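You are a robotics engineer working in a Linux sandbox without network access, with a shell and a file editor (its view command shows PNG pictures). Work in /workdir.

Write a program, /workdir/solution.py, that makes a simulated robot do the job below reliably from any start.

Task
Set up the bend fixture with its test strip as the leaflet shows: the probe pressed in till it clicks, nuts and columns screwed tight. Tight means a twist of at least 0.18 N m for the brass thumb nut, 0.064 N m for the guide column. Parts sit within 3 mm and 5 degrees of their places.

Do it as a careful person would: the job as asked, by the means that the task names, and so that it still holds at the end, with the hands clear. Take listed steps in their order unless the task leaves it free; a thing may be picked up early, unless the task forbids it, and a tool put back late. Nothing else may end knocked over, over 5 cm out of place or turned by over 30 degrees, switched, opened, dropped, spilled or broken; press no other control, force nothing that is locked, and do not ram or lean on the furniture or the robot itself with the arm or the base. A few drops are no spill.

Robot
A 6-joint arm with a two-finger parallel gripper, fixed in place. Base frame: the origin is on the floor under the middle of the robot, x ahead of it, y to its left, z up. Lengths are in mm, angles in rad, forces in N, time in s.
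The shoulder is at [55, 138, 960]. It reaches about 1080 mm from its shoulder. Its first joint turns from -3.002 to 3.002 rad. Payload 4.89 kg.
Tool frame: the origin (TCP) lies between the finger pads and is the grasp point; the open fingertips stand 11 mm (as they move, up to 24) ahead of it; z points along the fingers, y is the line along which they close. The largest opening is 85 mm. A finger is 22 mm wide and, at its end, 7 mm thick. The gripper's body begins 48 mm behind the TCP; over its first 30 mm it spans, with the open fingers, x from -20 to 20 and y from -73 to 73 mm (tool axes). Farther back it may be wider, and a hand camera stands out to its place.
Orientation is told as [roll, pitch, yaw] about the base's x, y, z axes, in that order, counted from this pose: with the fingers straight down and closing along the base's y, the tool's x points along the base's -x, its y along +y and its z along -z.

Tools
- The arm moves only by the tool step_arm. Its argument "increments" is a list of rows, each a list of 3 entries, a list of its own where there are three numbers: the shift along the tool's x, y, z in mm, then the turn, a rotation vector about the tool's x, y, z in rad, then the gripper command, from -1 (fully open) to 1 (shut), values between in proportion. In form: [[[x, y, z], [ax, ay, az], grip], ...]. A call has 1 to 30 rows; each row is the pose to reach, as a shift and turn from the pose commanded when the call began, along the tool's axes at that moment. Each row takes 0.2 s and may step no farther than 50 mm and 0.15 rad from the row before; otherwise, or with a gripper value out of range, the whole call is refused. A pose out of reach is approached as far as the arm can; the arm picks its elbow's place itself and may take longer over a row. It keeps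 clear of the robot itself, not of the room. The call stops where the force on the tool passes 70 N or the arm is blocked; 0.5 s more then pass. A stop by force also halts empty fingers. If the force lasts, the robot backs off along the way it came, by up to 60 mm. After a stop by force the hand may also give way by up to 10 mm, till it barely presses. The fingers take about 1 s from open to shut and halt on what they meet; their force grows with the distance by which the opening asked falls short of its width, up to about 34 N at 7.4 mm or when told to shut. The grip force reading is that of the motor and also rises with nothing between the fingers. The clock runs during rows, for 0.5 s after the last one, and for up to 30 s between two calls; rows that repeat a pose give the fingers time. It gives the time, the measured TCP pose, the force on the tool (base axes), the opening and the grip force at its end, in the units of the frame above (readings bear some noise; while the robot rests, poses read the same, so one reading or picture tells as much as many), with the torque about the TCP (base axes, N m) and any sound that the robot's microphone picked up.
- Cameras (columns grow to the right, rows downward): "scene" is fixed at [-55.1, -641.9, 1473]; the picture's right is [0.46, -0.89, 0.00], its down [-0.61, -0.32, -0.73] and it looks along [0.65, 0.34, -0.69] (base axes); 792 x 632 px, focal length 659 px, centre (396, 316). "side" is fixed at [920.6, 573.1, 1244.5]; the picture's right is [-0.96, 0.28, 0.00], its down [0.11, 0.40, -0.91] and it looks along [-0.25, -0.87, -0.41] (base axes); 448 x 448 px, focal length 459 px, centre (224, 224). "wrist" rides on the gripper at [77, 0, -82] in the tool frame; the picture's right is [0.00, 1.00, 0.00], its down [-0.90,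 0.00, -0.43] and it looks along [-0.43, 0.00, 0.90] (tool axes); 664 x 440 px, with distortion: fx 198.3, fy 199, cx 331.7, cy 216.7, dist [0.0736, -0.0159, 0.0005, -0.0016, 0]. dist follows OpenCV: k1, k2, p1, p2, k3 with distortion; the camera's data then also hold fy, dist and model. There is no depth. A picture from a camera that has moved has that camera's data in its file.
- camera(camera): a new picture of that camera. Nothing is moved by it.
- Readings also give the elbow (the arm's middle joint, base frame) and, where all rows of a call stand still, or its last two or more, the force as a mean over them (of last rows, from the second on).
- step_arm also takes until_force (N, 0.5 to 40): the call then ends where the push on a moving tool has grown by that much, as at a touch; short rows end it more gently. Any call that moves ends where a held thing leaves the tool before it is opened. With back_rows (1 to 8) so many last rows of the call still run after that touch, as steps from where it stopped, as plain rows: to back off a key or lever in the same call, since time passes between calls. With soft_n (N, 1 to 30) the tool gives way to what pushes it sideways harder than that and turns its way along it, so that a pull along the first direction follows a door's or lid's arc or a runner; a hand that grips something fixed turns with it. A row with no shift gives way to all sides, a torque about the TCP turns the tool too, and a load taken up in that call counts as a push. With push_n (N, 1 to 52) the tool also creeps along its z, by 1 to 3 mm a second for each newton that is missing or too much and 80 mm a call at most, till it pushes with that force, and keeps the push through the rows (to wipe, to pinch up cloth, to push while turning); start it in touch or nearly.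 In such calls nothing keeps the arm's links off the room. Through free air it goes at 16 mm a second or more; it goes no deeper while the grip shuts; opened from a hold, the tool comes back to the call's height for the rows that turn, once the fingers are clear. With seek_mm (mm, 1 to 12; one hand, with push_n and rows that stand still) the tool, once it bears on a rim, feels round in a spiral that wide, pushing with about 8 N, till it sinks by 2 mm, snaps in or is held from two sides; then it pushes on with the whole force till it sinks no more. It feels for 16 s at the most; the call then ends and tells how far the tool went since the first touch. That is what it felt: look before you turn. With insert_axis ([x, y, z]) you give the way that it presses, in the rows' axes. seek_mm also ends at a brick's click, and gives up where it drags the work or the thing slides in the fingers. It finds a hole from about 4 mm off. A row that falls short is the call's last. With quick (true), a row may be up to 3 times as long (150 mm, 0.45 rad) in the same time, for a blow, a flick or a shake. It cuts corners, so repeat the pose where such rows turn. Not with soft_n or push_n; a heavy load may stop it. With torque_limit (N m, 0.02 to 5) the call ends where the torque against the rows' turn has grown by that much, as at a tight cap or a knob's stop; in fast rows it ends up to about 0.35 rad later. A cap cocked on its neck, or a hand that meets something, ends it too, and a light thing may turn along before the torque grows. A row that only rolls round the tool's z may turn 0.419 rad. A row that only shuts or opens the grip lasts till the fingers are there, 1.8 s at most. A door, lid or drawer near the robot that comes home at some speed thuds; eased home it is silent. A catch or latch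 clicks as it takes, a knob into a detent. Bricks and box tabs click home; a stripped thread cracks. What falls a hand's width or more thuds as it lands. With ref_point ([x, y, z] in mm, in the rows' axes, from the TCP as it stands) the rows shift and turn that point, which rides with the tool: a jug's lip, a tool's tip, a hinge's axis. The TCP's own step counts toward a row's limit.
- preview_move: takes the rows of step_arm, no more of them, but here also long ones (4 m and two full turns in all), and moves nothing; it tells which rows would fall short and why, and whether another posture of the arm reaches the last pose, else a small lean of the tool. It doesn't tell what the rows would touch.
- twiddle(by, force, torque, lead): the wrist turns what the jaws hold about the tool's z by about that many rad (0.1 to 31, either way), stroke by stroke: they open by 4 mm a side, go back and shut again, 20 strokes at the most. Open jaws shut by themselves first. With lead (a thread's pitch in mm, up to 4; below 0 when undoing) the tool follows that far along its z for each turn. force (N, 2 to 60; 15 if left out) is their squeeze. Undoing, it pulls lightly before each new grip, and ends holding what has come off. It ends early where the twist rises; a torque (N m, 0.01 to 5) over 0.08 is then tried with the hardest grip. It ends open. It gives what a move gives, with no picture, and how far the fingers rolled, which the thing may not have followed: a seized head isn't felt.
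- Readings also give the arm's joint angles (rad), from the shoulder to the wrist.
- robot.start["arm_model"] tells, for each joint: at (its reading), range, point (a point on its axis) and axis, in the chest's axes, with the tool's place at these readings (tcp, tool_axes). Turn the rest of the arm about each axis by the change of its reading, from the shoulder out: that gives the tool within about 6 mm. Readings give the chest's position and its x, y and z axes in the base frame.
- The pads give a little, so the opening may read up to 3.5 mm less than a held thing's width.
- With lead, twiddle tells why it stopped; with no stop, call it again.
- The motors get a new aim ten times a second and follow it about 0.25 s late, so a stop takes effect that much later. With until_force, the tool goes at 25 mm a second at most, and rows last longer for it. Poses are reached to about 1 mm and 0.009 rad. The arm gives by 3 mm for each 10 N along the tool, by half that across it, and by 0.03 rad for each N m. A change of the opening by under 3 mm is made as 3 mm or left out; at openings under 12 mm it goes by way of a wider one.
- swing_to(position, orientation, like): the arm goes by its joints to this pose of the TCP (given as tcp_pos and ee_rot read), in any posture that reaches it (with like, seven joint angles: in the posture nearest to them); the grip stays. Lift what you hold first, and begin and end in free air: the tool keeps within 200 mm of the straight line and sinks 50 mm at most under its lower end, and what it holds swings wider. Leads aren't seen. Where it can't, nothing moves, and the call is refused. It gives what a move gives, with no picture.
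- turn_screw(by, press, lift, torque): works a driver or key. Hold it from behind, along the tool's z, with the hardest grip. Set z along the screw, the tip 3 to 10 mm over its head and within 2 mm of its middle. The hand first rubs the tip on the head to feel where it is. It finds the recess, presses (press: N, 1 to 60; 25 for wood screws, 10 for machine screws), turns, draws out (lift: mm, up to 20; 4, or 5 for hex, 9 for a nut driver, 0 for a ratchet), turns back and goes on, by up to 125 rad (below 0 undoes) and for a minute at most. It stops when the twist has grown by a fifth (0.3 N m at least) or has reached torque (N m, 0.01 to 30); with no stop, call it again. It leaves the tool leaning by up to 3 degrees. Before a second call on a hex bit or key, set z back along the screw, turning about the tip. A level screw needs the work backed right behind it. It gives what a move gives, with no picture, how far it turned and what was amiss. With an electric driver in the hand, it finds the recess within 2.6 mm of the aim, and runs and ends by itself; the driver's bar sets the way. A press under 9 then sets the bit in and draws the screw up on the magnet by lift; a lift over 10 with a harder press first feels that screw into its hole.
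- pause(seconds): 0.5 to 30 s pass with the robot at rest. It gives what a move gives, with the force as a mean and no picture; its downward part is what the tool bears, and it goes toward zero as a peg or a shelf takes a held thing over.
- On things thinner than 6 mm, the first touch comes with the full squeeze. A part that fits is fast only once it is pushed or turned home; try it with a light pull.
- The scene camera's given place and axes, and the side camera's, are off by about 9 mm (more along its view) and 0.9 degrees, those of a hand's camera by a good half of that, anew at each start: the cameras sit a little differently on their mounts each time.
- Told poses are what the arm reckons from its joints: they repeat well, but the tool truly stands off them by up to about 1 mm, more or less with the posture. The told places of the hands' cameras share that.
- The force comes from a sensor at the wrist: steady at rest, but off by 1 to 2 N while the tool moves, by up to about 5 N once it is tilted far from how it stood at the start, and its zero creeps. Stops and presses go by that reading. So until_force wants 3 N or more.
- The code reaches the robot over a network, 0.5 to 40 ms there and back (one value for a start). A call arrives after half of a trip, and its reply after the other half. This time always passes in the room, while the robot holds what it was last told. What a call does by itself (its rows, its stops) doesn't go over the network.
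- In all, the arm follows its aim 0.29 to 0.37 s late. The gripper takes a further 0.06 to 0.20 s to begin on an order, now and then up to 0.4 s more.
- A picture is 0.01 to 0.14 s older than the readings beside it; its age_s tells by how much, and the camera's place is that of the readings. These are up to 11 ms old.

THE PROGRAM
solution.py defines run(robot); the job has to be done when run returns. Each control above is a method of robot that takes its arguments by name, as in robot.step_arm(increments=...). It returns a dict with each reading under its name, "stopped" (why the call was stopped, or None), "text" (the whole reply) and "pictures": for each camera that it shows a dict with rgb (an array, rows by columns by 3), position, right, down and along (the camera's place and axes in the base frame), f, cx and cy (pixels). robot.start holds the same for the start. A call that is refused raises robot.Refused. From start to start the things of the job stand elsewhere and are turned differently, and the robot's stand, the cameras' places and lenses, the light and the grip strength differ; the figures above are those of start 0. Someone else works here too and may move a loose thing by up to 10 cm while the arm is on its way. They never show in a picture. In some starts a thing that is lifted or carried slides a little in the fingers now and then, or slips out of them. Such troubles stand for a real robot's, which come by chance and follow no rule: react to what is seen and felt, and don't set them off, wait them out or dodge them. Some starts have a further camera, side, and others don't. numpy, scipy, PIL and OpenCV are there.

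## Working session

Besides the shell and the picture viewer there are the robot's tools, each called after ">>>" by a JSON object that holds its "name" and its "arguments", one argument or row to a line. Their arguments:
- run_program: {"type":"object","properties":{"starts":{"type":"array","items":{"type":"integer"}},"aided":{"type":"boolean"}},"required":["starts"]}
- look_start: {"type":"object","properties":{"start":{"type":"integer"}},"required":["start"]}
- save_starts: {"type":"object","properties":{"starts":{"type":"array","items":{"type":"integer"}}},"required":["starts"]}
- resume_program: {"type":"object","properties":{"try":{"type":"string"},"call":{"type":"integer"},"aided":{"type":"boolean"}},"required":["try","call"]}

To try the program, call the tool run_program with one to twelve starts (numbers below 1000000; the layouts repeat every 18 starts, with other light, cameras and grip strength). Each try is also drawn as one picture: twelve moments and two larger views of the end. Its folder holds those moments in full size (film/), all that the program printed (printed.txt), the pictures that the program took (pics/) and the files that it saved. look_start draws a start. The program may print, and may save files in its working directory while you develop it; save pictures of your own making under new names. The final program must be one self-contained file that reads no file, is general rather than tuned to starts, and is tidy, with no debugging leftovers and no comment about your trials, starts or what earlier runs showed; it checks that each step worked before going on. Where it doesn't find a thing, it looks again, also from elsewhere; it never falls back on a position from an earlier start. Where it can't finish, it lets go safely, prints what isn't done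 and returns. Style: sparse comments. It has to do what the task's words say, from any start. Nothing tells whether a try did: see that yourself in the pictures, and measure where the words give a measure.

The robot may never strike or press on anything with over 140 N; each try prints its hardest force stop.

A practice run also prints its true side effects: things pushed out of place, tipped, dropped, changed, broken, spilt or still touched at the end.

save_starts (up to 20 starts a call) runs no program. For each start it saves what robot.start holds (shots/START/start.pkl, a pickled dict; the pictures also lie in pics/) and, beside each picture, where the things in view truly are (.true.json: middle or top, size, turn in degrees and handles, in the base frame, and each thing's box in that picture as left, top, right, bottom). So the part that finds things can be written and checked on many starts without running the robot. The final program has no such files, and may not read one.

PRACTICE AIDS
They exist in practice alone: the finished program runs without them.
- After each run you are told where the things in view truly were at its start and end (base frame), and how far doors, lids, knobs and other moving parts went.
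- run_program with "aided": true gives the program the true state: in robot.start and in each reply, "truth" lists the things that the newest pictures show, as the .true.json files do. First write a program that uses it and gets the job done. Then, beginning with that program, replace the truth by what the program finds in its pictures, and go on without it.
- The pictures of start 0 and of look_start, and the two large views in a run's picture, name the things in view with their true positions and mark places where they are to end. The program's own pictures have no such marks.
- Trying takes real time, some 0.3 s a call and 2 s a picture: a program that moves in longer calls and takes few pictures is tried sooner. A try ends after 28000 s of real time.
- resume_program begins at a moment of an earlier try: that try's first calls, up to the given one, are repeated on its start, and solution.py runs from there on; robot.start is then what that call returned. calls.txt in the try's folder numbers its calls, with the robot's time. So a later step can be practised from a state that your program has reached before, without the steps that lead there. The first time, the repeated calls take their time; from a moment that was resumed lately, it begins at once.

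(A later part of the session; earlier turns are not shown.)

>>> {"name": "run_program", "arguments": {
  "starts": [0,1,4,5,7,8,9,11,12,13,14,17],
  "aided": true
}}

```text
start 0: the program ran to its end; ended at 296 s after 119 calls; force stops 0; side effects: none; picture: runs/013_start0/film.png
truly, at the start (base frame, mm): bend fixture bed middle [661.0, -315.0, 763.0], turned -135.0 degrees; support block middle [985.0, -219.0, 759.0], turned -110.0 degrees; thick washer middle [775.0, -75.0, 755.0], turned -141.0 degrees; support roller middle [850.0, -273.0, 749.0], turned -129.0 degrees; stop pin middle [813.0, -121.0, 778.0], turned -141.0 degrees; bronze bush middle [857.0, -84.0, 760.0], turned -141.0 degrees; support block middle [287.0, -445.0, 761.0], turned 60.0 degrees; thick washer middle [438.0, -430.0, 755.0], turned -135.0 degrees; support roller middle [309.0, -544.0, 752.0], turned 142.0 degrees; stop pin middle [481.0, -472.0, 778.0], turned -135.0 degrees; bronze bush middle [440.0, -513.0, 760.0], turned -135.0 degrees; brass test strip middle [929.0, -135.0, 756.0], turned -141.0 degrees; loading head middle [442.0, -674.0, 758.0], turned 49.0 degrees; load pad middle [607.0, -541.0, 752.0], turned 158.0 degrees; deflection probe middle [1000.0, -60.0, 750.0], turned 35.0 degrees; brass thumb nut middle [818.0, -39.0, 756.0], turned -141.0 degrees
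truly, at the end (base frame, mm): bend fixture bed middle [661.0, -315.0, 763.0], turned -135.0 degrees; support block middle [985.0, -219.0, 759.0], turned -110.0 degrees; thick washer middle [775.0, -75.0, 755.0], turned -141.0 degrees; support roller middle [850.0, -273.0, 749.0], turned -129.0 degrees; stop pin middle [813.0, -121.0, 778.0], turned -141.0 degrees; bronze bush middle [857.0, -84.0, 760.0], turned -141.0 degrees; support block middle [287.0, -445.0, 761.0], turned 60.0 degrees; thick washer middle [438.0, -430.0, 755.0], turned -135.0 degrees; support roller middle [309.0, -544.0, 752.0], turned 142.0 degrees; stop pin middle [481.0, -472.0, 778.0], turned -135.0 degrees; bronze bush middle [440.0, -513.0, 760.0], turned -135.0 degrees; brass test strip middle [929.0, -135.0, 756.0], turned -141.0 degrees; loading head middle [442.0, -674.0, 758.0], turned 49.0 degrees; load pad middle [607.0, -541.0, 752.0], turned 158.0 degrees; deflection probe middle [661.0, -315.0, 772.0], turned -75.0 degrees; brass thumb nut middle [818.0, -39.0, 756.0], turned -141.0 degrees
solution.py:349: RuntimeWarning: invalid value encountered in arccos
  return np.linalg.norm(apply(A - B, self.shape.centre)), np.arccos(min(1.0, cosines.max()))
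t296 The bend fixture is set up.

start 1: the program ran to its end; ended at 286 s after 118 calls; force stops 0; side effects: none; picture: runs/013_start1/film.png
truly, at the start (base frame, mm): bend fixture bed middle [661.0, -314.0, 763.0], turned -135.0 degrees; support block middle [734.0, -2.0, 761.0], turned 85.0 degrees; thick washer middle [776.0, -89.0, 755.0], turned -129.0 degrees; support roller middle [634.0, -130.0, 749.0], turned 89.0 degrees; stop pin middle [822.0, -127.0, 778.0], turned -129.0 degrees; bronze bush middle [859.0, -82.0, 760.0], turned -129.0 degrees; support block middle [545.0, -243.0, 755.0], turned -32.0 degrees; thick washer middle [438.0, -427.0, 755.0], turned -134.0 degrees; support roller middle [498.0, -339.0, 749.0], turned 141.0 degrees; stop pin middle [481.0, -469.0, 778.0], turned -134.0 degrees; bronze bush middle [440.0, -511.0, 760.0], turned -134.0 degrees; brass test strip middle [939.0, -117.0, 756.0], turned -129.0 degrees; loading head middle [312.0, -628.0, 755.0], turned -143.0 degrees; load pad middle [417.0, -690.0, 752.0], turned 144.0 degrees; deflection probe middle [907.0, -256.0, 750.0], turned -120.0 degrees; brass thumb nut middle [811.0, -45.0, 756.0], turned -129.0 degrees
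truly, at the end (base frame, mm): bend fixture bed middle [661.0, -314.0, 763.0], turned -135.0 degrees; support block middle [734.0, -2.0, 761.0], turned 85.0 degrees; thick washer middle [776.0, -89.0, 755.0], turned -129.0 degrees; support roller middle [634.0, -130.0, 749.0], turned 89.0 degrees; stop pin middle [822.0, -127.0, 778.0], turned -129.0 degrees; bronze bush middle [859.0, -82.0, 760.0], turned -129.0 degrees; support block middle [545.0, -243.0, 755.0], turned -32.0 degrees; thick washer middle [438.0, -427.0, 755.0], turned -134.0 degrees; support roller middle [498.0, -339.0, 749.0], turned 141.0 degrees; stop pin middle [481.0, -469.0, 778.0], turned -134.0 degrees; bronze bush middle [440.0, -511.0, 760.0], turned -134.0 degrees; brass test strip middle [939.0, -117.0, 756.0], turned -129.0 degrees; loading head middle [312.0, -628.0, 755.0], turned -143.0 degrees; load pad middle [417.0, -690.0, 752.0], turned 144.0 degrees; deflection probe middle [661.0, -315.0, 772.0], turned -129.0 degrees; brass thumb nut middle [811.0, -45.0, 756.0], turned -129.0 degrees
solution.py:349: RuntimeWarning: invalid value encountered in arccos
  return np.linalg.norm(apply(A - B, self.shape.centre)), np.arccos(min(1.0, cosines.max()))
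t286 The bend fixture is set up.

start 4: the program ran to its end; ended at 273 s after 105 calls; force stops 0; side effects: none; picture: runs/013_start4/film.png
truly, at the start (base frame, mm): bend fixture bed middle [767.0, -279.0, 763.0], turned -135.0 degrees; support block middle [948.0, -216.0, 755.0], turned 126.0 degrees; thick washer middle [896.0, -42.0, 755.0], turned -137.0 degrees; support roller middle [873.0, -132.0, 749.0], turned -174.0 degrees; stop pin middle [937.0, -86.0, 778.0], turned -137.0 degrees; bronze bush middle [980.0, -47.0, 760.0], turned -137.0 degrees; support block middle [707.0, -163.0, 755.0], turned 23.0 degrees; thick washer middle [544.0, -395.0, 755.0], turned -135.0 degrees; support roller middle [624.0, -213.0, 749.0], turned 171.0 degrees; stop pin middle [587.0, -437.0, 778.0], turned -135.0 degrees; bronze bush middle [546.0, -478.0, 760.0], turned -135.0 degrees; brass test strip middle [1054.0, -93.0, 756.0], turned -137.0 degrees; loading head middle [428.0, -599.0, 755.0], turned -92.0 degrees; load pad middle [608.0, -386.0, 752.0], turned -101.0 degrees; deflection probe middle [735.0, -80.0, 750.0], turned -129.0 degrees; brass thumb nut middle [938.0, -4.0, 756.0], turned -137.0 degrees
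truly, at the end (base frame, mm): bend fixture bed middle [767.0, -279.0, 763.0], turned -135.0 degrees; support block middle [948.0, -216.0, 755.0], turned 126.0 degrees; thick washer middle [896.0, -42.0, 755.0], turned -137.0 degrees; support roller middle [873.0, -132.0, 749.0], turned -174.0 degrees; stop pin middle [937.0, -86.0, 778.0], turned -137.0 degrees; bronze bush middle [980.0, -47.0, 760.0], turned -137.0 degrees; support block middle [707.0, -163.0, 755.0], turned 23.0 degrees; thick washer middle [544.0, -395.0, 755.0], turned -135.0 degrees; support roller middle [624.0, -213.0, 749.0], turned 171.0 degrees; stop pin middle [587.0, -437.0, 778.0], turned -135.0 degrees; bronze bush middle [546.0, -478.0, 760.0], turned -135.0 degrees; brass test strip middle [1054.0, -93.0, 756.0], turned -137.0 degrees; loading head middle [428.0, -599.0, 755.0], turned -92.0 degrees; load pad middle [608.0, -386.0, 752.0], turned -101.0 degrees; deflection probe middle [767.0, -279.0, 773.0], turned 150.0 degrees; brass thumb nut middle [938.0, -4.0, 756.0], turned -137.0 degrees
t273 The bend fixture is set up.

start 5: the program ran to its end; ended at 284 s after 105 calls; force stops 0; side effects: none; picture: runs/013_start5/film.png
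truly, at the start (base frame, mm): bend fixture bed middle [732.0, -315.0, 763.0], turned -135.0 degrees; support block middle [1003.0, 80.0, 755.0], turned -62.0 degrees; thick washer middle [847.0, -92.0, 755.0], turned -135.0 degrees; support roller middle [771.0, -57.0, 752.0], turned 92.0 degrees; stop pin middle [890.0, -134.0, 778.0], turned -135.0 degrees; bronze bush middle [931.0, -93.0, 760.0], turned -135.0 degrees; support block middle [631.0, -201.0, 755.0], turned -83.0 degrees; thick washer middle [509.0, -430.0, 755.0], turned -135.0 degrees; support roller middle [621.0, -672.0, 752.0], turned -139.0 degrees; stop pin middle [552.0, -472.0, 778.0], turned -135.0 degrees; bronze bush middle [511.0, -513.0, 760.0], turned -135.0 degrees; brass test strip middle [1006.0, -136.0, 756.0], turned -135.0 degrees; loading head middle [389.0, -496.0, 761.0], turned 52.0 degrees; load pad middle [618.0, -478.0, 752.0], turned 108.0 degrees; deflection probe middle [789.0, -90.0, 753.0], turned -156.0 degrees; brass thumb nut middle [887.0, -52.0, 756.0], turned -135.0 degrees
truly, at the end (base frame, mm): bend fixture bed middle [732.0, -315.0, 763.0], turned -135.0 degrees; support block middle [1003.0, 80.0, 755.0], turned -62.0 degrees; thick washer middle [847.0, -92.0, 755.0], turned -135.0 degrees; support roller middle [771.0, -57.0, 752.0], turned 92.0 degrees; stop pin middle [890.0, -134.0, 778.0], turned -135.0 degrees; bronze bush middle [931.0, -93.0, 760.0], turned -135.0 degrees; support block middle [631.0, -201.0, 755.0], turned -83.0 degrees; thick washer middle [509.0, -430.0, 755.0], turned -135.0 degrees; support roller middle [621.0, -672.0, 752.0], turned -139.0 degrees; stop pin middle [552.0, -472.0, 778.0], turned -135.0 degrees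; bronze bush middle [511.0, -513.0, 760.0], turned -135.0 degrees; brass test strip middle [1006.0, -136.0, 756.0], turned -135.0 degrees; loading head middle [389.0, -496.0, 761.0], turned 52.0 degrees; load pad middle [618.0, -478.0, 752.0], turned 108.0 degrees; deflection probe middle [732.0, -315.0, 772.0], turned 148.0 degrees; brass thumb nut middle [887.0, -52.0, 756.0], turned -135.0 degrees
t284 The bend fixture is set up.

start 7: the program ran to its end; ended at 293 s after 119 calls; force stops 0; side effects: none; picture: runs/013_start7/film.png
truly, at the start (base frame, mm): bend fixture bed middle [626.0, -208.0, 763.0], turned -135.0 degrees; support block middle [729.0, 114.0, 761.0], turned -58.0 degrees; thick washer middle [741.0, 14.0, 755.0], turned -135.0 degrees; support roller middle [962.0, -57.0, 755.0], turned 23.0 degrees; stop pin middle [783.0, -28.0, 778.0], turned -135.0 degrees; bronze bush middle [824.0, 13.0, 760.0], turned -135.0 degrees; support block middle [442.0, -211.0, 755.0], turned 142.0 degrees; thick washer middle [403.0, -324.0, 755.0], turned -135.0 degrees; support roller middle [470.0, -138.0, 749.0], turned 116.0 degrees; stop pin middle [446.0, -366.0, 778.0], turned -135.0 degrees; bronze bush middle [405.0, -407.0, 760.0], turned -135.0 degrees; brass test strip middle [900.0, -30.0, 756.0], turned -135.0 degrees; loading head middle [286.0, -496.0, 755.0], turned -167.0 degrees; load pad middle [494.0, -377.0, 758.0], turned 59.0 degrees; deflection probe middle [868.0, 138.0, 750.0], turned 10.0 degrees; brass thumb nut middle [781.0, 54.0, 756.0], turned -135.0 degrees
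truly, at the end (base frame, mm): bend fixture bed middle [626.0, -208.0, 763.0], turned -135.0 degrees; support block middle [729.0, 114.0, 761.0], turned -58.0 degrees; thick washer middle [741.0, 14.0, 755.0], turned -135.0 degrees; support roller middle [962.0, -57.0, 755.0], turned 23.0 degrees; stop pin middle [783.0, -28.0, 778.0], turned -135.0 degrees; bronze bush middle [824.0, 13.0, 760.0], turned -135.0 degrees; support block middle [442.0, -211.0, 755.0], turned 142.0 degrees; thick washer middle [403.0, -324.0, 755.0], turned -135.0 degrees; support roller middle [470.0, -138.0, 749.0], turned 116.0 degrees; stop pin middle [446.0, -366.0, 778.0], turned -135.0 degrees; bronze bush middle [405.0, -407.0, 760.0], turned -135.0 degrees; brass test strip middle [900.0, -30.0, 756.0], turned -135.0 degrees; loading head middle [286.0, -496.0, 755.0], turned -167.0 degrees; load pad middle [494.0, -377.0, 758.0], turned 59.0 degrees; deflection probe middle [626.0, -208.0, 772.0], turned -30.0 degrees; brass thumb nut middle [781.0, 54.0, 756.0], turned -135.0 degrees
t293 The bend fixture is set up.

start 8: the program ran to its end; ended at 257 s after 99 calls; force stops 0; side effects: none; picture: runs/013_start8/film.png
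truly, at the start (base frame, mm): bend fixture bed middle [661.0, -314.0, 763.0], turned -135.0 degrees; support block middle [962.0, 18.0, 758.0], turned 0.0 degrees; thick washer middle [768.0, -67.0, 755.0], turned -138.0 degrees; support roller middle [992.0, -187.0, 752.0], turned 164.0 degrees; stop pin middle [808.0, -112.0, 778.0], turned -138.0 degrees; bronze bush middle [851.0, -73.0, 760.0], turned -138.0 degrees; support block middle [327.0, -598.0, 758.0], turned 91.0 degrees; thick washer middle [439.0, -430.0, 755.0], turned -135.0 degrees; support roller middle [429.0, -327.0, 749.0], turned -166.0 degrees; stop pin middle [481.0, -472.0, 778.0], turned -135.0 degrees; bronze bush middle [440.0, -513.0, 760.0], turned -135.0 degrees; brass test strip middle [924.0, -121.0, 756.0], turned -138.0 degrees; loading head middle [571.0, -473.0, 755.0], turned 48.0 degrees; load pad middle [403.0, -684.0, 752.0], turned 134.0 degrees; deflection probe middle [702.0, -142.0, 750.0], turned 73.0 degrees; brass thumb nut middle [810.0, -30.0, 756.0], turned -138.0 degrees
truly, at the end (base frame, mm): bend fixture bed middle [661.0, -315.0, 763.0], turned -135.0 degrees; support block middle [962.0, 18.0, 758.0], turned 0.0 degrees; thick washer middle [768.0, -67.0, 755.0], turned -138.0 degrees; support roller middle [992.0, -187.0, 752.0], turned 164.0 degrees; stop pin middle [808.0, -112.0, 778.0], turned -138.0 degrees; bronze bush middle [851.0, -73.0, 760.0], turned -138.0 degrees; support block middle [327.0, -598.0, 758.0], turned 91.0 degrees; thick washer middle [439.0, -430.0, 755.0], turned -135.0 degrees; support roller middle [429.0, -327.0, 749.0], turned -166.0 degrees; stop pin middle [481.0, -472.0, 778.0], turned -135.0 degrees; bronze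 bush middle [440.0, -513.0, 760.0], turned -135.0 degrees; brass test strip middle [924.0, -121.0, 756.0], turned -138.0 degrees; loading head middle [571.0, -473.0, 755.0], turned 48.0 degrees; load pad middle [403.0, -684.0, 752.0], turned 134.0 degrees; deflection probe middle [661.0, -314.0, 772.0], turned 134.0 degrees; brass thumb nut middle [810.0, -30.0, 756.0], turned -138.0 degrees
t257 The bend fixture is set up.

start 9: the program ran to its end; ended at 312 s after 121 calls; force stops 0; side effects: none; picture: runs/013_start9/film.png
truly, at the start (base frame, mm): bend fixture bed middle [626.0, -208.0, 763.0], turned -135.0 degrees; support block middle [715.0, -57.0, 755.0], turned -54.0 degrees; thick washer middle [741.0, 23.0, 755.0], turned -134.0 degrees; support roller middle [586.0, 14.0, 749.0], turned -179.0 degrees; stop pin middle [784.0, -19.0, 778.0], turned -134.0 degrees; bronze bush middle [824.0, 22.0, 760.0], turned -134.0 degrees; support block middle [269.0, -363.0, 761.0], turned -88.0 degrees; thick washer middle [400.0, -324.0, 755.0], turned -135.0 degrees; support roller middle [441.0, -290.0, 752.0], turned -74.0 degrees; stop pin middle [443.0, -367.0, 778.0], turned -135.0 degrees; bronze bush middle [402.0, -408.0, 760.0], turned -135.0 degrees; brass test strip middle [900.0, -20.0, 756.0], turned -134.0 degrees; loading head middle [455.0, -597.0, 758.0], turned -54.0 degrees; load pad middle [292.0, -496.0, 752.0], turned -117.0 degrees; deflection probe middle [836.0, -79.0, 756.0], turned 76.0 degrees; brass thumb nut middle [780.0, 63.0, 756.0], turned -134.0 degrees
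truly, at the end (base frame, mm): bend fixture bed middle [626.0, -208.0, 763.0], turned -135.0 degrees; support block middle [715.0, -57.0, 755.0], turned -54.0 degrees; thick washer middle [741.0, 23.0, 755.0], turned -134.0 degrees; support roller middle [586.0, 14.0, 749.0], turned -179.0 degrees; stop pin middle [784.0, -19.0, 778.0], turned -134.0 degrees; bronze bush middle [824.0, 22.0, 760.0], turned -134.0 degrees; support block middle [269.0, -363.0, 761.0], turned -88.0 degrees; thick washer middle [400.0, -324.0, 755.0], turned -135.0 degrees; support roller middle [441.0, -290.0, 752.0], turned -74.0 degrees; stop pin middle [443.0, -367.0, 778.0], turned -135.0 degrees; bronze bush middle [402.0, -408.0, 760.0], turned -135.0 degrees; brass test strip middle [900.0, -20.0, 756.0], turned -134.0 degrees; loading head middle [455.0, -597.0, 758.0], turned -54.0 degrees; load pad middle [292.0, -496.0, 752.0], turned -117.0 degrees; deflection probe middle [699.0, -322.0, 750.0], turned -135.0 degrees; brass thumb nut middle [780.0, 63.0, 756.0], turned -134.0 degrees
t154 the probe did not click
t312 The bend fixture is set up.

start 11: the program ran to its end; ended at 292 s after 119 calls; force stops 0; side effects: none; picture: runs/013_start11/film.png
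truly, at the start (base frame, mm): bend fixture bed middle [697.0, -279.0, 763.0], turned -135.0 degrees; support block middle [867.0, 128.0, 760.0], turned -144.0 degrees; thick washer middle [805.0, -41.0, 755.0], turned -133.0 degrees; support roller middle [663.0, -96.0, 749.0], turned 168.0 degrees; stop pin middle [849.0, -82.0, 778.0], turned -133.0 degrees; bronze bush middle [889.0, -40.0, 760.0], turned -133.0 degrees; support block middle [518.0, -251.0, 755.0], turned -26.0 degrees; thick washer middle [474.0, -394.0, 755.0], turned -135.0 degrees; support roller middle [439.0, -315.0, 752.0], turned -37.0 degrees; stop pin middle [516.0, -437.0, 778.0], turned -135.0 degrees; bronze bush middle [475.0, -478.0, 760.0], turned -135.0 degrees; brass test strip middle [966.0, -80.0, 756.0], turned -133.0 degrees; loading head middle [524.0, -676.0, 758.0], turned -52.0 degrees; load pad middle [426.0, -640.0, 752.0], turned 35.0 degrees; deflection probe middle [935.0, 71.0, 753.0], turned 47.0 degrees; brass thumb nut middle [844.0, 0.0, 756.0], turned -133.0 degrees
truly, at the end (base frame, mm): bend fixture bed middle [697.0, -279.0, 763.0], turned -135.0 degrees; support block middle [867.0, 128.0, 760.0], turned -144.0 degrees; thick washer middle [805.0, -41.0, 755.0], turned -133.0 degrees; support roller middle [663.0, -96.0, 749.0], turned 168.0 degrees; stop pin middle [849.0, -82.0, 778.0], turned -133.0 degrees; bronze bush middle [889.0, -40.0, 760.0], turned -133.0 degrees; support block middle [518.0, -251.0, 755.0], turned -26.0 degrees; thick washer middle [474.0, -394.0, 755.0], turned -135.0 degrees; support roller middle [439.0, -315.0, 752.0], turned -37.0 degrees; stop pin middle [516.0, -437.0, 778.0], turned -135.0 degrees; bronze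 bush middle [475.0, -478.0, 760.0], turned -135.0 degrees; brass test strip middle [966.0, -80.0, 756.0], turned -133.0 degrees; loading head middle [524.0, -676.0, 758.0], turned -52.0 degrees; load pad middle [426.0, -640.0, 752.0], turned 35.0 degrees; deflection probe middle [696.0, -279.0, 773.0], turned 168.0 degrees; brass thumb nut middle [843.0, 0.0, 756.0], turned -133.0 degrees
t292 The bend fixture is set up.

start 12: the program ran to its end; ended at 298 s after 121 calls; force stops 0; side effects: none; picture: runs/013_start12/film.png
truly, at the start (base frame, mm): bend fixture bed middle [591.0, -244.0, 763.0], turned -135.0 degrees; support block middle [712.0, -138.0, 755.0], turned -48.0 degrees; thick washer middle [717.0, 17.0, 755.0], turned -147.0 degrees; support roller middle [906.0, 134.0, 749.0], turned 60.0 degrees; stop pin middle [750.0, -33.0, 778.0], turned -147.0 degrees; bronze bush middle [798.0, -1.0, 760.0], turned -147.0 degrees; support block middle [430.0, -325.0, 755.0], turned -52.0 degrees; thick washer middle [368.0, -359.0, 755.0], turned -135.0 degrees; support roller middle [449.0, -480.0, 755.0], turned 121.0 degrees; stop pin middle [410.0, -401.0, 778.0], turned -135.0 degrees; bronze bush middle [369.0, -443.0, 760.0], turned -135.0 degrees; brass test strip middle [864.0, -59.0, 756.0], turned -147.0 degrees; loading head middle [235.0, -543.0, 755.0], turned -43.0 degrees; load pad middle [363.0, -264.0, 752.0], turned 161.0 degrees; deflection probe middle [663.0, -308.0, 750.0], turned 19.0 degrees; brass thumb nut middle [764.0, 48.0, 756.0], turned -147.0 degrees
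truly, at the end (base frame, mm): bend fixture bed middle [591.0, -244.0, 763.0], turned -135.0 degrees; support block middle [712.0, -138.0, 755.0], turned -48.0 degrees; thick washer middle [717.0, 17.0, 755.0], turned -147.0 degrees; support roller middle [906.0, 134.0, 749.0], turned 60.0 degrees; stop pin middle [750.0, -33.0, 778.0], turned -147.0 degrees; bronze bush middle [798.0, -1.0, 760.0], turned -147.0 degrees; support block middle [430.0, -325.0, 755.0], turned -52.0 degrees; thick washer middle [368.0, -359.0, 755.0], turned -135.0 degrees; support roller middle [449.0, -480.0, 755.0], turned 121.0 degrees; stop pin middle [410.0, -401.0, 778.0], turned -135.0 degrees; bronze bush middle [369.0, -443.0, 760.0], turned -135.0 degrees; brass test strip middle [864.0, -59.0, 756.0], turned -147.0 degrees; loading head middle [235.0, -543.0, 755.0], turned -43.0 degrees; load pad middle [363.0, -264.0, 752.0], turned 161.0 degrees; deflection probe middle [684.0, -337.0, 750.0], turned -45.0 degrees; brass thumb nut middle [764.0, 48.0, 756.0], turned -147.0 degrees
solution.py:349: RuntimeWarning: invalid value encountered in arccos
  return np.linalg.norm(apply(A - B, self.shape.centre)), np.arccos(min(1.0, cosines.max()))
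t147 the probe did not click
t298 The bend fixture is set up.

start 13: the program ran to its end; ended at 309 s after 125 calls; force stops 0; side effects: none; picture: runs/013_start13/film.png
truly, at the start (base frame, mm): bend fixture bed middle [767.0, -279.0, 763.0], turned -135.0 degrees; support block middle [945.0, -197.0, 759.0], turned -97.0 degrees; thick washer middle [869.0, -37.0, 755.0], turned -137.0 degrees; support roller middle [1114.0, -104.0, 755.0], turned -80.0 degrees; stop pin middle [909.0, -81.0, 778.0], turned -137.0 degrees; bronze bush middle [952.0, -42.0, 760.0], turned -137.0 degrees; support block middle [489.0, -619.0, 758.0], turned -173.0 degrees; thick washer middle [545.0, -394.0, 755.0], turned -135.0 degrees; support roller middle [395.0, -595.0, 749.0], turned 53.0 degrees; stop pin middle [587.0, -437.0, 778.0], turned -135.0 degrees; bronze bush middle [546.0, -478.0, 760.0], turned -135.0 degrees; brass test strip middle [1026.0, -88.0, 756.0], turned -137.0 degrees; loading head middle [658.0, -498.0, 761.0], turned -62.0 degrees; load pad middle [686.0, -636.0, 752.0], turned -140.0 degrees; deflection probe middle [1076.0, 59.0, 750.0], turned 22.0 degrees; brass thumb nut middle [910.0, 1.0, 756.0], turned -137.0 degrees
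truly, at the end (base frame, mm): bend fixture bed middle [767.0, -279.0, 763.0], turned -135.0 degrees; support block middle [945.0, -197.0, 759.0], turned -97.0 degrees; thick washer middle [869.0, -37.0, 755.0], turned -137.0 degrees; support roller middle [1114.0, -104.0, 755.0], turned -80.0 degrees; stop pin middle [909.0, -81.0, 778.0], turned -137.0 degrees; bronze bush middle [952.0, -42.0, 760.0], turned -137.0 degrees; support block middle [489.0, -619.0, 758.0], turned -173.0 degrees; thick washer middle [545.0, -394.0, 755.0], turned -135.0 degrees; support roller middle [395.0, -595.0, 749.0], turned 53.0 degrees; stop pin middle [587.0, -437.0, 778.0], turned -135.0 degrees; bronze bush middle [546.0, -478.0, 760.0], turned -135.0 degrees; brass test strip middle [1026.0, -88.0, 756.0], turned -137.0 degrees; loading head middle [658.0, -498.0, 761.0], turned -62.0 degrees; load pad middle [686.0, -636.0, 752.0], turned -140.0 degrees; deflection probe middle [767.0, -279.0, 773.0], turned -125.0 degrees; brass thumb nut middle [910.0, 1.0, 756.0], turned -137.0 degrees
t309 The bend fixture is set up.

start 14: the program ran to its end; ended at 281 s after 118 calls; force stops 0; side effects: none; picture: runs/013_start14/film.png
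truly, at the start (base frame, mm): bend fixture bed middle [661.0, -244.0, 763.0], turned -135.0 degrees; support block middle [725.0, 83.0, 759.0], turned 40.0 degrees; thick washer middle [776.0, -21.0, 755.0], turned -135.0 degrees; support roller middle [877.0, 158.0, 749.0], turned 167.0 degrees; stop pin middle [819.0, -64.0, 778.0], turned -135.0 degrees; bronze bush middle [860.0, -23.0, 760.0], turned -135.0 degrees; support block middle [599.0, -436.0, 758.0], turned 47.0 degrees; thick washer middle [438.0, -359.0, 755.0], turned -135.0 degrees; support roller middle [388.0, -240.0, 749.0], turned -57.0 degrees; stop pin middle [481.0, -402.0, 778.0], turned -135.0 degrees; bronze bush middle [440.0, -443.0, 760.0], turned -135.0 degrees; brass test strip middle [936.0, -66.0, 756.0], turned -135.0 degrees; loading head middle [803.0, -283.0, 755.0], turned 144.0 degrees; load pad middle [536.0, -553.0, 758.0], turned 26.0 degrees; deflection probe middle [707.0, -42.0, 750.0], turned 158.0 degrees; brass thumb nut middle [816.0, 18.0, 756.0], turned -135.0 degrees
truly, at the end (base frame, mm): bend fixture bed middle [661.0, -244.0, 763.0], turned -135.0 degrees; support block middle [725.0, 83.0, 759.0], turned 40.0 degrees; thick washer middle [776.0, -21.0, 755.0], turned -135.0 degrees; support roller middle [877.0, 158.0, 749.0], turned 167.0 degrees; stop pin middle [819.0, -64.0, 778.0], turned -135.0 degrees; bronze bush middle [860.0, -23.0, 760.0], turned -135.0 degrees; support block middle [599.0, -436.0, 758.0], turned 47.0 degrees; thick washer middle [438.0, -359.0, 755.0], turned -135.0 degrees; support roller middle [388.0, -240.0, 749.0], turned -57.0 degrees; stop pin middle [481.0, -402.0, 778.0], turned -135.0 degrees; bronze bush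 middle [440.0, -443.0, 760.0], turned -135.0 degrees; brass test strip middle [935.0, -66.0, 756.0], turned -135.0 degrees; loading head middle [803.0, -283.0, 755.0], turned 144.0 degrees; load pad middle [536.0, -553.0, 758.0], turned 26.0 degrees; deflection probe middle [661.0, -244.0, 772.0], turned 150.0 degrees; brass thumb nut middle [816.0, 18.0, 756.0], turned -135.0 degrees
t281 The bend fixture is set up.

start 17: the program ran to its end; ended at 271 s after 99 calls; force stops 0; side effects: none; picture: runs/013_start17/film.png
truly, at the start (base frame, mm): bend fixture bed middle [555.0, -279.0, 763.0], turned -135.0 degrees; support block middle [872.0, 73.0, 755.0], turned -36.0 degrees; thick washer middle [670.0, -57.0, 755.0], turned -135.0 degrees; support roller middle [606.0, -35.0, 752.0], turned 90.0 degrees; stop pin middle [713.0, -99.0, 778.0], turned -135.0 degrees; bronze bush middle [754.0, -58.0, 760.0], turned -135.0 degrees; support block middle [213.0, -385.0, 761.0], turned 87.0 degrees; thick washer middle [332.0, -395.0, 755.0], turned -135.0 degrees; support roller middle [268.0, -331.0, 753.0], turned -106.0 degrees; stop pin middle [375.0, -437.0, 778.0], turned -135.0 degrees; bronze bush middle [334.0, -478.0, 760.0], turned -135.0 degrees; brass test strip middle [829.0, -101.0, 756.0], turned -135.0 degrees; loading head middle [496.0, -480.0, 755.0], turned 27.0 degrees; load pad middle [361.0, -370.0, 752.0], turned -57.0 degrees; deflection probe middle [542.0, -52.0, 750.0], turned -162.0 degrees; brass thumb nut middle [710.0, -17.0, 756.0], turned -135.0 degrees
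truly, at the end (base frame, mm): bend fixture bed middle [555.0, -279.0, 763.0], turned -135.0 degrees; support block middle [872.0, 73.0, 755.0], turned -36.0 degrees; thick washer middle [670.0, -57.0, 755.0], turned -135.0 degrees; support roller middle [606.0, -35.0, 752.0], turned 90.0 degrees; stop pin middle [713.0, -99.0, 778.0], turned -135.0 degrees; bronze bush middle [754.0, -58.0, 760.0], turned -135.0 degrees; support block middle [213.0, -385.0, 761.0], turned 87.0 degrees; thick washer middle [332.0, -395.0, 755.0], turned -135.0 degrees; support roller middle [268.0, -331.0, 753.0], turned -106.0 degrees; stop pin middle [375.0, -437.0, 778.0], turned -135.0 degrees; bronze bush middle [334.0, -478.0, 760.0], turned -135.0 degrees; brass test strip middle [829.0, -101.0, 756.0], turned -135.0 degrees; loading head middle [496.0, -480.0, 755.0], turned 27.0 degrees; load pad middle [361.0, -370.0, 752.0], turned -57.0 degrees; deflection probe middle [555.0, -279.0, 772.0], turned 134.0 degrees; brass thumb nut middle [710.0, -17.0, 756.0], turned -135.0 degrees
t271 The bend fixture is set up.
```

```bash
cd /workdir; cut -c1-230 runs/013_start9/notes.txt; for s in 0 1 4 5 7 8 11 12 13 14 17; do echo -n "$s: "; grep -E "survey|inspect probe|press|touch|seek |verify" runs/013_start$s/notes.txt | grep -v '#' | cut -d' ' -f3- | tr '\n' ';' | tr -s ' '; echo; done
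```

```text
16 t26 mount [  3.93  -0.12 -10.88] [0.58 0.11 0.31] [ 627.08 -209.36  740.25] 0.866447076984427
46 t62 survey 15 missing []
46 t62 == STEP probe
50 t94 inspect probe 0.62 [0.57] 0.9mm 0.1deg
50 t94 move 6.4 False 15 0 34
52 t101 hover 0.62 0.51 0.1mm 0.1deg
57 t106 width 19.6 off [-0.54 -0.37 -0.42]
60 t113 hold [0.57 0.69] [-0.51 -0.05  1.4 ] 1.6
      #63 t116.8 step_arm {'until_force': 5.0} p[702.1, -325.1, 772.5] F[0.7, -0.9, 0.2] M[0.08, 0.05, 0.0] w19.6 stopped in row 5: the force on the tool changed by as much as was asked; the commanded pose now lies on the row's li
63 t117 set down 0.1
69 t123 inspect probe 0.62 [0.51] 3.0mm 2.6deg
69 t123 move 3.9 True 35 52 34
71 t125 hover 0.72 0.47 0.1mm 0.1deg
76 t130 width 19.6 off [ 0.2   0.32 -0.46]
79 t135 hold [0.25 0.58] [-1.07 -0.07 -1.73] -2.4
79 t135 drift [-0.73 -0.03 -0.2 ]
      #82 t139.6 step_arm {'until_force': 5.0} p[641.0, -218.3, 792.3] F[3.0, 1.1, 2.6] M[-0.25, -0.04, 0.22] w19.6 stopped in row 8: the force on the tool changed by as much as was asked; the commanded pose now lies on the row's 
82 t140 touch 7.0
      #83 t145.8 step_arm {'push_n': 30, 'seek_mm': 3} p[643.0, -218.7, 785.5] F[4.07, 0.84, 13.05] M[-0.25, -0.11, 0.2] w19.6 the tool went since the first touch: [2.0, -0.6, -6.9] | the wrist leant on something, up to 18 N | sto
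83 t146 press 30 0.2
      #84 t153.8 step_arm {'push_n': 50, 'seek_mm': 3} p[644.7, -219.5, 784.2] F[2.71, 0.74, 11.45] M[-0.23, -0.1, 0.24] w19.6 the tool went since the first touch: [1.5, -0.6, -1.4] | the wrist leant on something, up to 22 N | sto
84 t154 press 50 -1.1
84 t154 !! the probe did not click
      #85 t155.3 step_arm {'until_force': 30} p[645.4, -219.5, 802.7] F[2.4, 0.7, 1.7] M[-0.19, -0.05, 0.17] w19.6 stops so far: 2
      #86 t160.2 step_arm {} p[690.8, -314.3, 783.7] F[-0.7, 1.1, -1.8] M[-0.2, -0.2, -0.02] w19.6 stops so far: 2
87 t160 hold [0.46 0.65] [ 0.9  -0.06 -0.76] -1.3
      #88 t161.2 step_arm {} p[691.7, -313.5, 777.0] F[-0.9, 0.7, -2.1] M[-0.17, -0.23, 0.02] w19.6 stops so far: 2
      #89 t162.1 step_arm {} p[691.3, -314.6, 773.0] F[-0.4, 0.0, -2.5] M[-0.1, -0.2, 0.03] w19.6 stops so far: 2
      #90 t164.0 step_arm {'until_force': 5.0} p[691.4, -314.5, 767.5] F[-1.4, 0.2, -1.1] M[-0.11, -0.34, 0.08] w19.6 stops so far: 2 | stopped in row 5: the force on the tool changed by as much as was asked; the commanded pose no
      #91 t165.3 step_arm {} p[691.4, -314.5, 767.5] F[-1.54, 0.29, -1.32] M[-0.09, -0.3, 0.09] w33.6 stops so far: 2
      #92 t166.9 step_arm {} p[691.2, -314.1, 797.5] F[-0.5, 0.0, -1.9] M[-0.08, -0.21, 0.04] w33.6 stops so far: 2
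92 t167 == STEP column
      #93 t170.9 step_arm {} p[929.1, 2.9, 881.5] F[0.1, 0.0, -0.2] M[0.01, 0.0, -0.02] w33.6 stops so far: 2
      #95 t172.7 step_arm {} p[928.5, 115.2, 883.1] F[0.1, -0.3, -0.4] M[0.05, 0.0, -0.01] w33.6 stops so far: 2
96 t173 inspect column 0.64 [] 0.5mm 0.3deg
96 t173 move 0.1 True 0 0 30
      #97 t175.2 step_arm {} p[886.1, 58.9, 892.1] F[0.5, 0.5, 0.6] M[-0.08, 0.07, 0.0] w29.7 stops so far: 2
98 t175 hover 0.64 0.64 0.6mm 0.4deg
      #99 t176.2 step_arm {} p[886.1, 60.0, 888.9] F[-0.3, 0.2, -0.3] M[-0.01, -0.05, -0.01] w29.7 stops so far: 2
      #100 t177.1 step_arm {} p[886.7, 58.6, 885.8] F[0.6, -0.3, 0.0] M[0.05, 0.08, 0.0] w29.7 stops so far: 2
      #101 t179.5 step_arm {'until_force': 8} p[886.8, 59.3, 855.2] F[-0.1, -0.3, 0.1] M[0.05, -0.02, 0.0] w29.7 stops so far: 2
      #102 t180.8 step_arm {} p[886.9, 59.3, 855.2] F[0.15, -0.4, -0.66] M[0.04, -0.01, -0.01] w16.1 stops so far: 2
103 t181 width 16.1 off [-0.73 -0.29 -0.22]
      #104 t182.4 step_arm {} p[887.0, 59.4, 877.3] F[0.5, -0.2, -1.6] M[0.04, 0.06, -0.02] w16.1 stops so far: 2
      #105 t186.6 step_arm {} p[659.5, -242.9, 881.9] F[-0.1, -0.4, -1.6] M[0.05, -0.05, -0.01] w16.1 stops so far: 2
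106 t187 hold [0.56 0.66] [-0.46  0.2   0.3 ] 0.4
106 t187 drift [-0.15  0.04 -0.02]
      #107 t187.6 step_arm {} p[661.3, -243.7, 873.3] F[0.3, -0.5, -1.8] M[0.09, 0.04, 0.0] w16.1 stops so far: 2
      #108 t188.6 step_arm {} p[661.8, -244.1, 872.1] F[-0.3, 0.1, -1.0] M[-0.01, -0.04, 0.0] w16.1 stops so far: 2
      #109 t190.8 step_arm {'until_force': 5.0} p[661.2, -243.7, 860.8] F[0.5, -0.8, -2.2] M[0.11, -0.01, -0.01] w16.1 stops so far: 2 | stopped in row 8: the force on the tool changed by as much as was asked; the commanded pose n
109 t191 touch -0.0
      #110 t191.9 step_arm {} p[661.2, -243.7, 860.7] F[0.27, -0.77, -1.09] M[0.11, 0.04, -0.02] w29.9 stops so far: 2
      #111 t192.8 step_arm {} p[660.1, -243.9, 866.8] F[-0.4, -0.5, -0.3] M[0.07, -0.07, -0.02] w29.9 stops so far: 2
      #112 t193.8 step_arm {} p[661.3, -243.7, 863.9] F[0.3, 0.0, -0.2] M[0.0, 0.03, 0.0] w29.9 stops so far: 2
      #113 t259.2 twiddle {'by': 25, 'force': 15, 'torque': 0.12, 'lead': 1.25} p[660.7, -243.6, 862.5] F[0.08, -0.56, -0.4] M[0.03, -0.01, -0.02] w25.3 stops so far: 2 | fingers rolled: 18.5 | strokes: 7
      #114 t260.1 step_arm {} p[660.6, -243.6, 863.4] F[-0.3, -0.7, -0.4] M[0.1, -0.06, -0.03] w25.3 stops so far: 2
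      #115 t261.1 step_arm {} p[660.6, -243.5, 861.5] F[-0.1, -0.7, -0.4] M[0.1, -0.02, -0.02] w25.3 stops so far: 2
      #116 t306.5 twiddle {'by': 25, 'force': 15, 'torque': 0.12, 'lead': 1.25} p[660.9, -243.8, 861.4] F[-0.05, -0.59, -0.83] M[0.09, -0.04, -0.02] w25.3 stops so far: 2 | fingers rolled: 6.388 | strokes: 5 | stopped: the twist a
      #117 t308.1 step_arm {} p[660.6, -243.6, 891.4] F[-0.1, -0.8, -0.5] M[0.12, -0.03, -0.03] w25.3 stops so far: 2
      #118 t310.3 step_arm {} p[630.6, -290.4, 868.1] F[0.1, -0.6, 0.5] M[0.1, 0.0, -0.01] w25.3 stops so far: 2
      #120 t311.9 step_arm {} p[720.4, -286.1, 868.7] F[-0.4, -0.7, 0.2] M[0.09, -0.08, -0.03] w25.3 stops so far: 2
121 t312 verify column 0.45 0.8 [-0.29 -0.04 -0.29] 0.4mm 0.1deg
121 t312 !! The bend fixture is set up.
0: survey 15 missing [];inspect probe 0.57 [0.51] 0.3mm 0.2deg;inspect probe 0.64 [0.57] 0.3mm 0.3deg;touch 7.9;press 30 -1.0;verify probe 0.75 0.75 [ 0.21 -0.06 -0.19] 0.3mm 0.1deg;touch -0.3;verify column 0.61 0.76 [ 0.15 -0.02 -0.29] 0.3mm 0.2deg;
1: survey 15 missing [];inspect probe 0.65 [0.53] 2.1mm 176.0deg;inspect probe 0.59 [0.49] 1.9mm 2.5deg;touch 2.4;press 30 -6.5;verify probe 0.78 0.78 [0.24 0.41 0.02] 0.5mm 0.8deg;touch -0.1;verify column 0.85 0.85 [-0.18 -0.19 0.58] 0.6mm 0.3deg;
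4: survey 15 missing [];inspect probe 0.55 [0.45] 2.0mm 2.6deg;touch 8.1;press 30 -0.4;verify probe 0.66 0.66 [ 0.44 -1.06 0.01] 1.1mm 2.0deg;touch 0.6;verify column 0.74 0.74 [ 0.01 -0.14 0.44] 0.5mm 0.3deg;
5: survey 15 missing [];inspect probe 0.48 [0.36] 0.5mm 1.8deg;touch 8.7;press 30 -2.2;verify probe 0.51 0.51 [-0.25 0.24 -0.51] 0.6mm 0.4deg;touch 0.1;verify column 0.63 0.63 [-0.26 -0.11 0.03] 0.3mm 0.2deg;
7: survey 15 missing [];inspect probe 0.44 [0.38] 0.1mm 0.2deg;inspect probe 0.46 [0.39] 0.5mm 0.4deg;touch 8.4;press 30 -0.9;verify probe 0.54 0.54 [-0.28 0.7 -0.13] 0.8mm 0.7deg;touch 0.1;verify column 0.42 0.52 [-0.24 -0.15 -0.43] 0.5mm 0.2deg;
8: survey 15 missing [];inspect probe 0.48 [0.44] 0.1mm 1.1deg;touch 8.9;press 30 -0.6;verify probe 0.55 0.55 [-0. -0.7 0.05] 0.7mm 1.3deg;touch -0.3;verify column 0.6 0.6 [-0.02 -0.02 0.12] 0.1mm 0.1deg;
11: survey 15 missing [];inspect probe 0.55 [0.47] 0.3mm 1.0deg;inspect probe 0.66 [0.6] 1.7mm 0.5deg;touch 8.6;press 30 -1.2;verify probe 0.66 0.66 [ 0.03 -1.18 -0.01] 1.2mm 1.3deg;touch 0.3;verify column 0.75 0.75 [-0.26 -0.09 0.06] 0.3mm 0.1deg;
12: survey 15 missing [];inspect probe 0.48 [0.39] 1.0mm 0.4deg;inspect probe 0.54 [0.45] 1.3mm 2.5deg;touch 7.7;press 30 0.9;press 50 -3.1;touch 0.0;verify column 0.7 0.7 [-0.04 -0.09 0.14] 0.2mm 0.3deg;
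13: survey 15 missing [];inspect probe 0.64 [0.55] 0.6mm 2.4deg;inspect probe 0.65 [0.55] 0.6mm 0.6deg;touch 6.1;press 30 -1.5;verify probe 0.74 0.74 [0.82 1.18 0.21] 1.5mm 1.5deg;touch 0.1;verify column 0.77 0.77 [-0.13 -0.11 -0. ] 0.2mm 0.2deg;
14: survey 15 missing [];inspect probe 0.52 [0.47] 1.2mm 0.1deg;inspect probe 0.57 [0.51] 0.5mm 0.2deg;touch 7.7;press 30 -1.7;verify probe 0.62 0.62 [ 0.17 -0.97 0.11] 1.0mm 1.7deg;touch 0.1;verify column 0.51 0.57 [ 0.02 -0.08 -0.55] 0.6mm 0.1deg;
17: survey 15 missing [];inspect probe 0.48 [0.33] 2.7mm 1.3deg;touch 8.5;press 30 -3.1;verify probe 0.6 0.6 [ 0.14 0.05 -0.17] 0.2mm 0.3deg;touch 0.2;verify column 0.61 0.61 [ 0.09 0.03 -0.68] 0.7mm 0.1deg;
```

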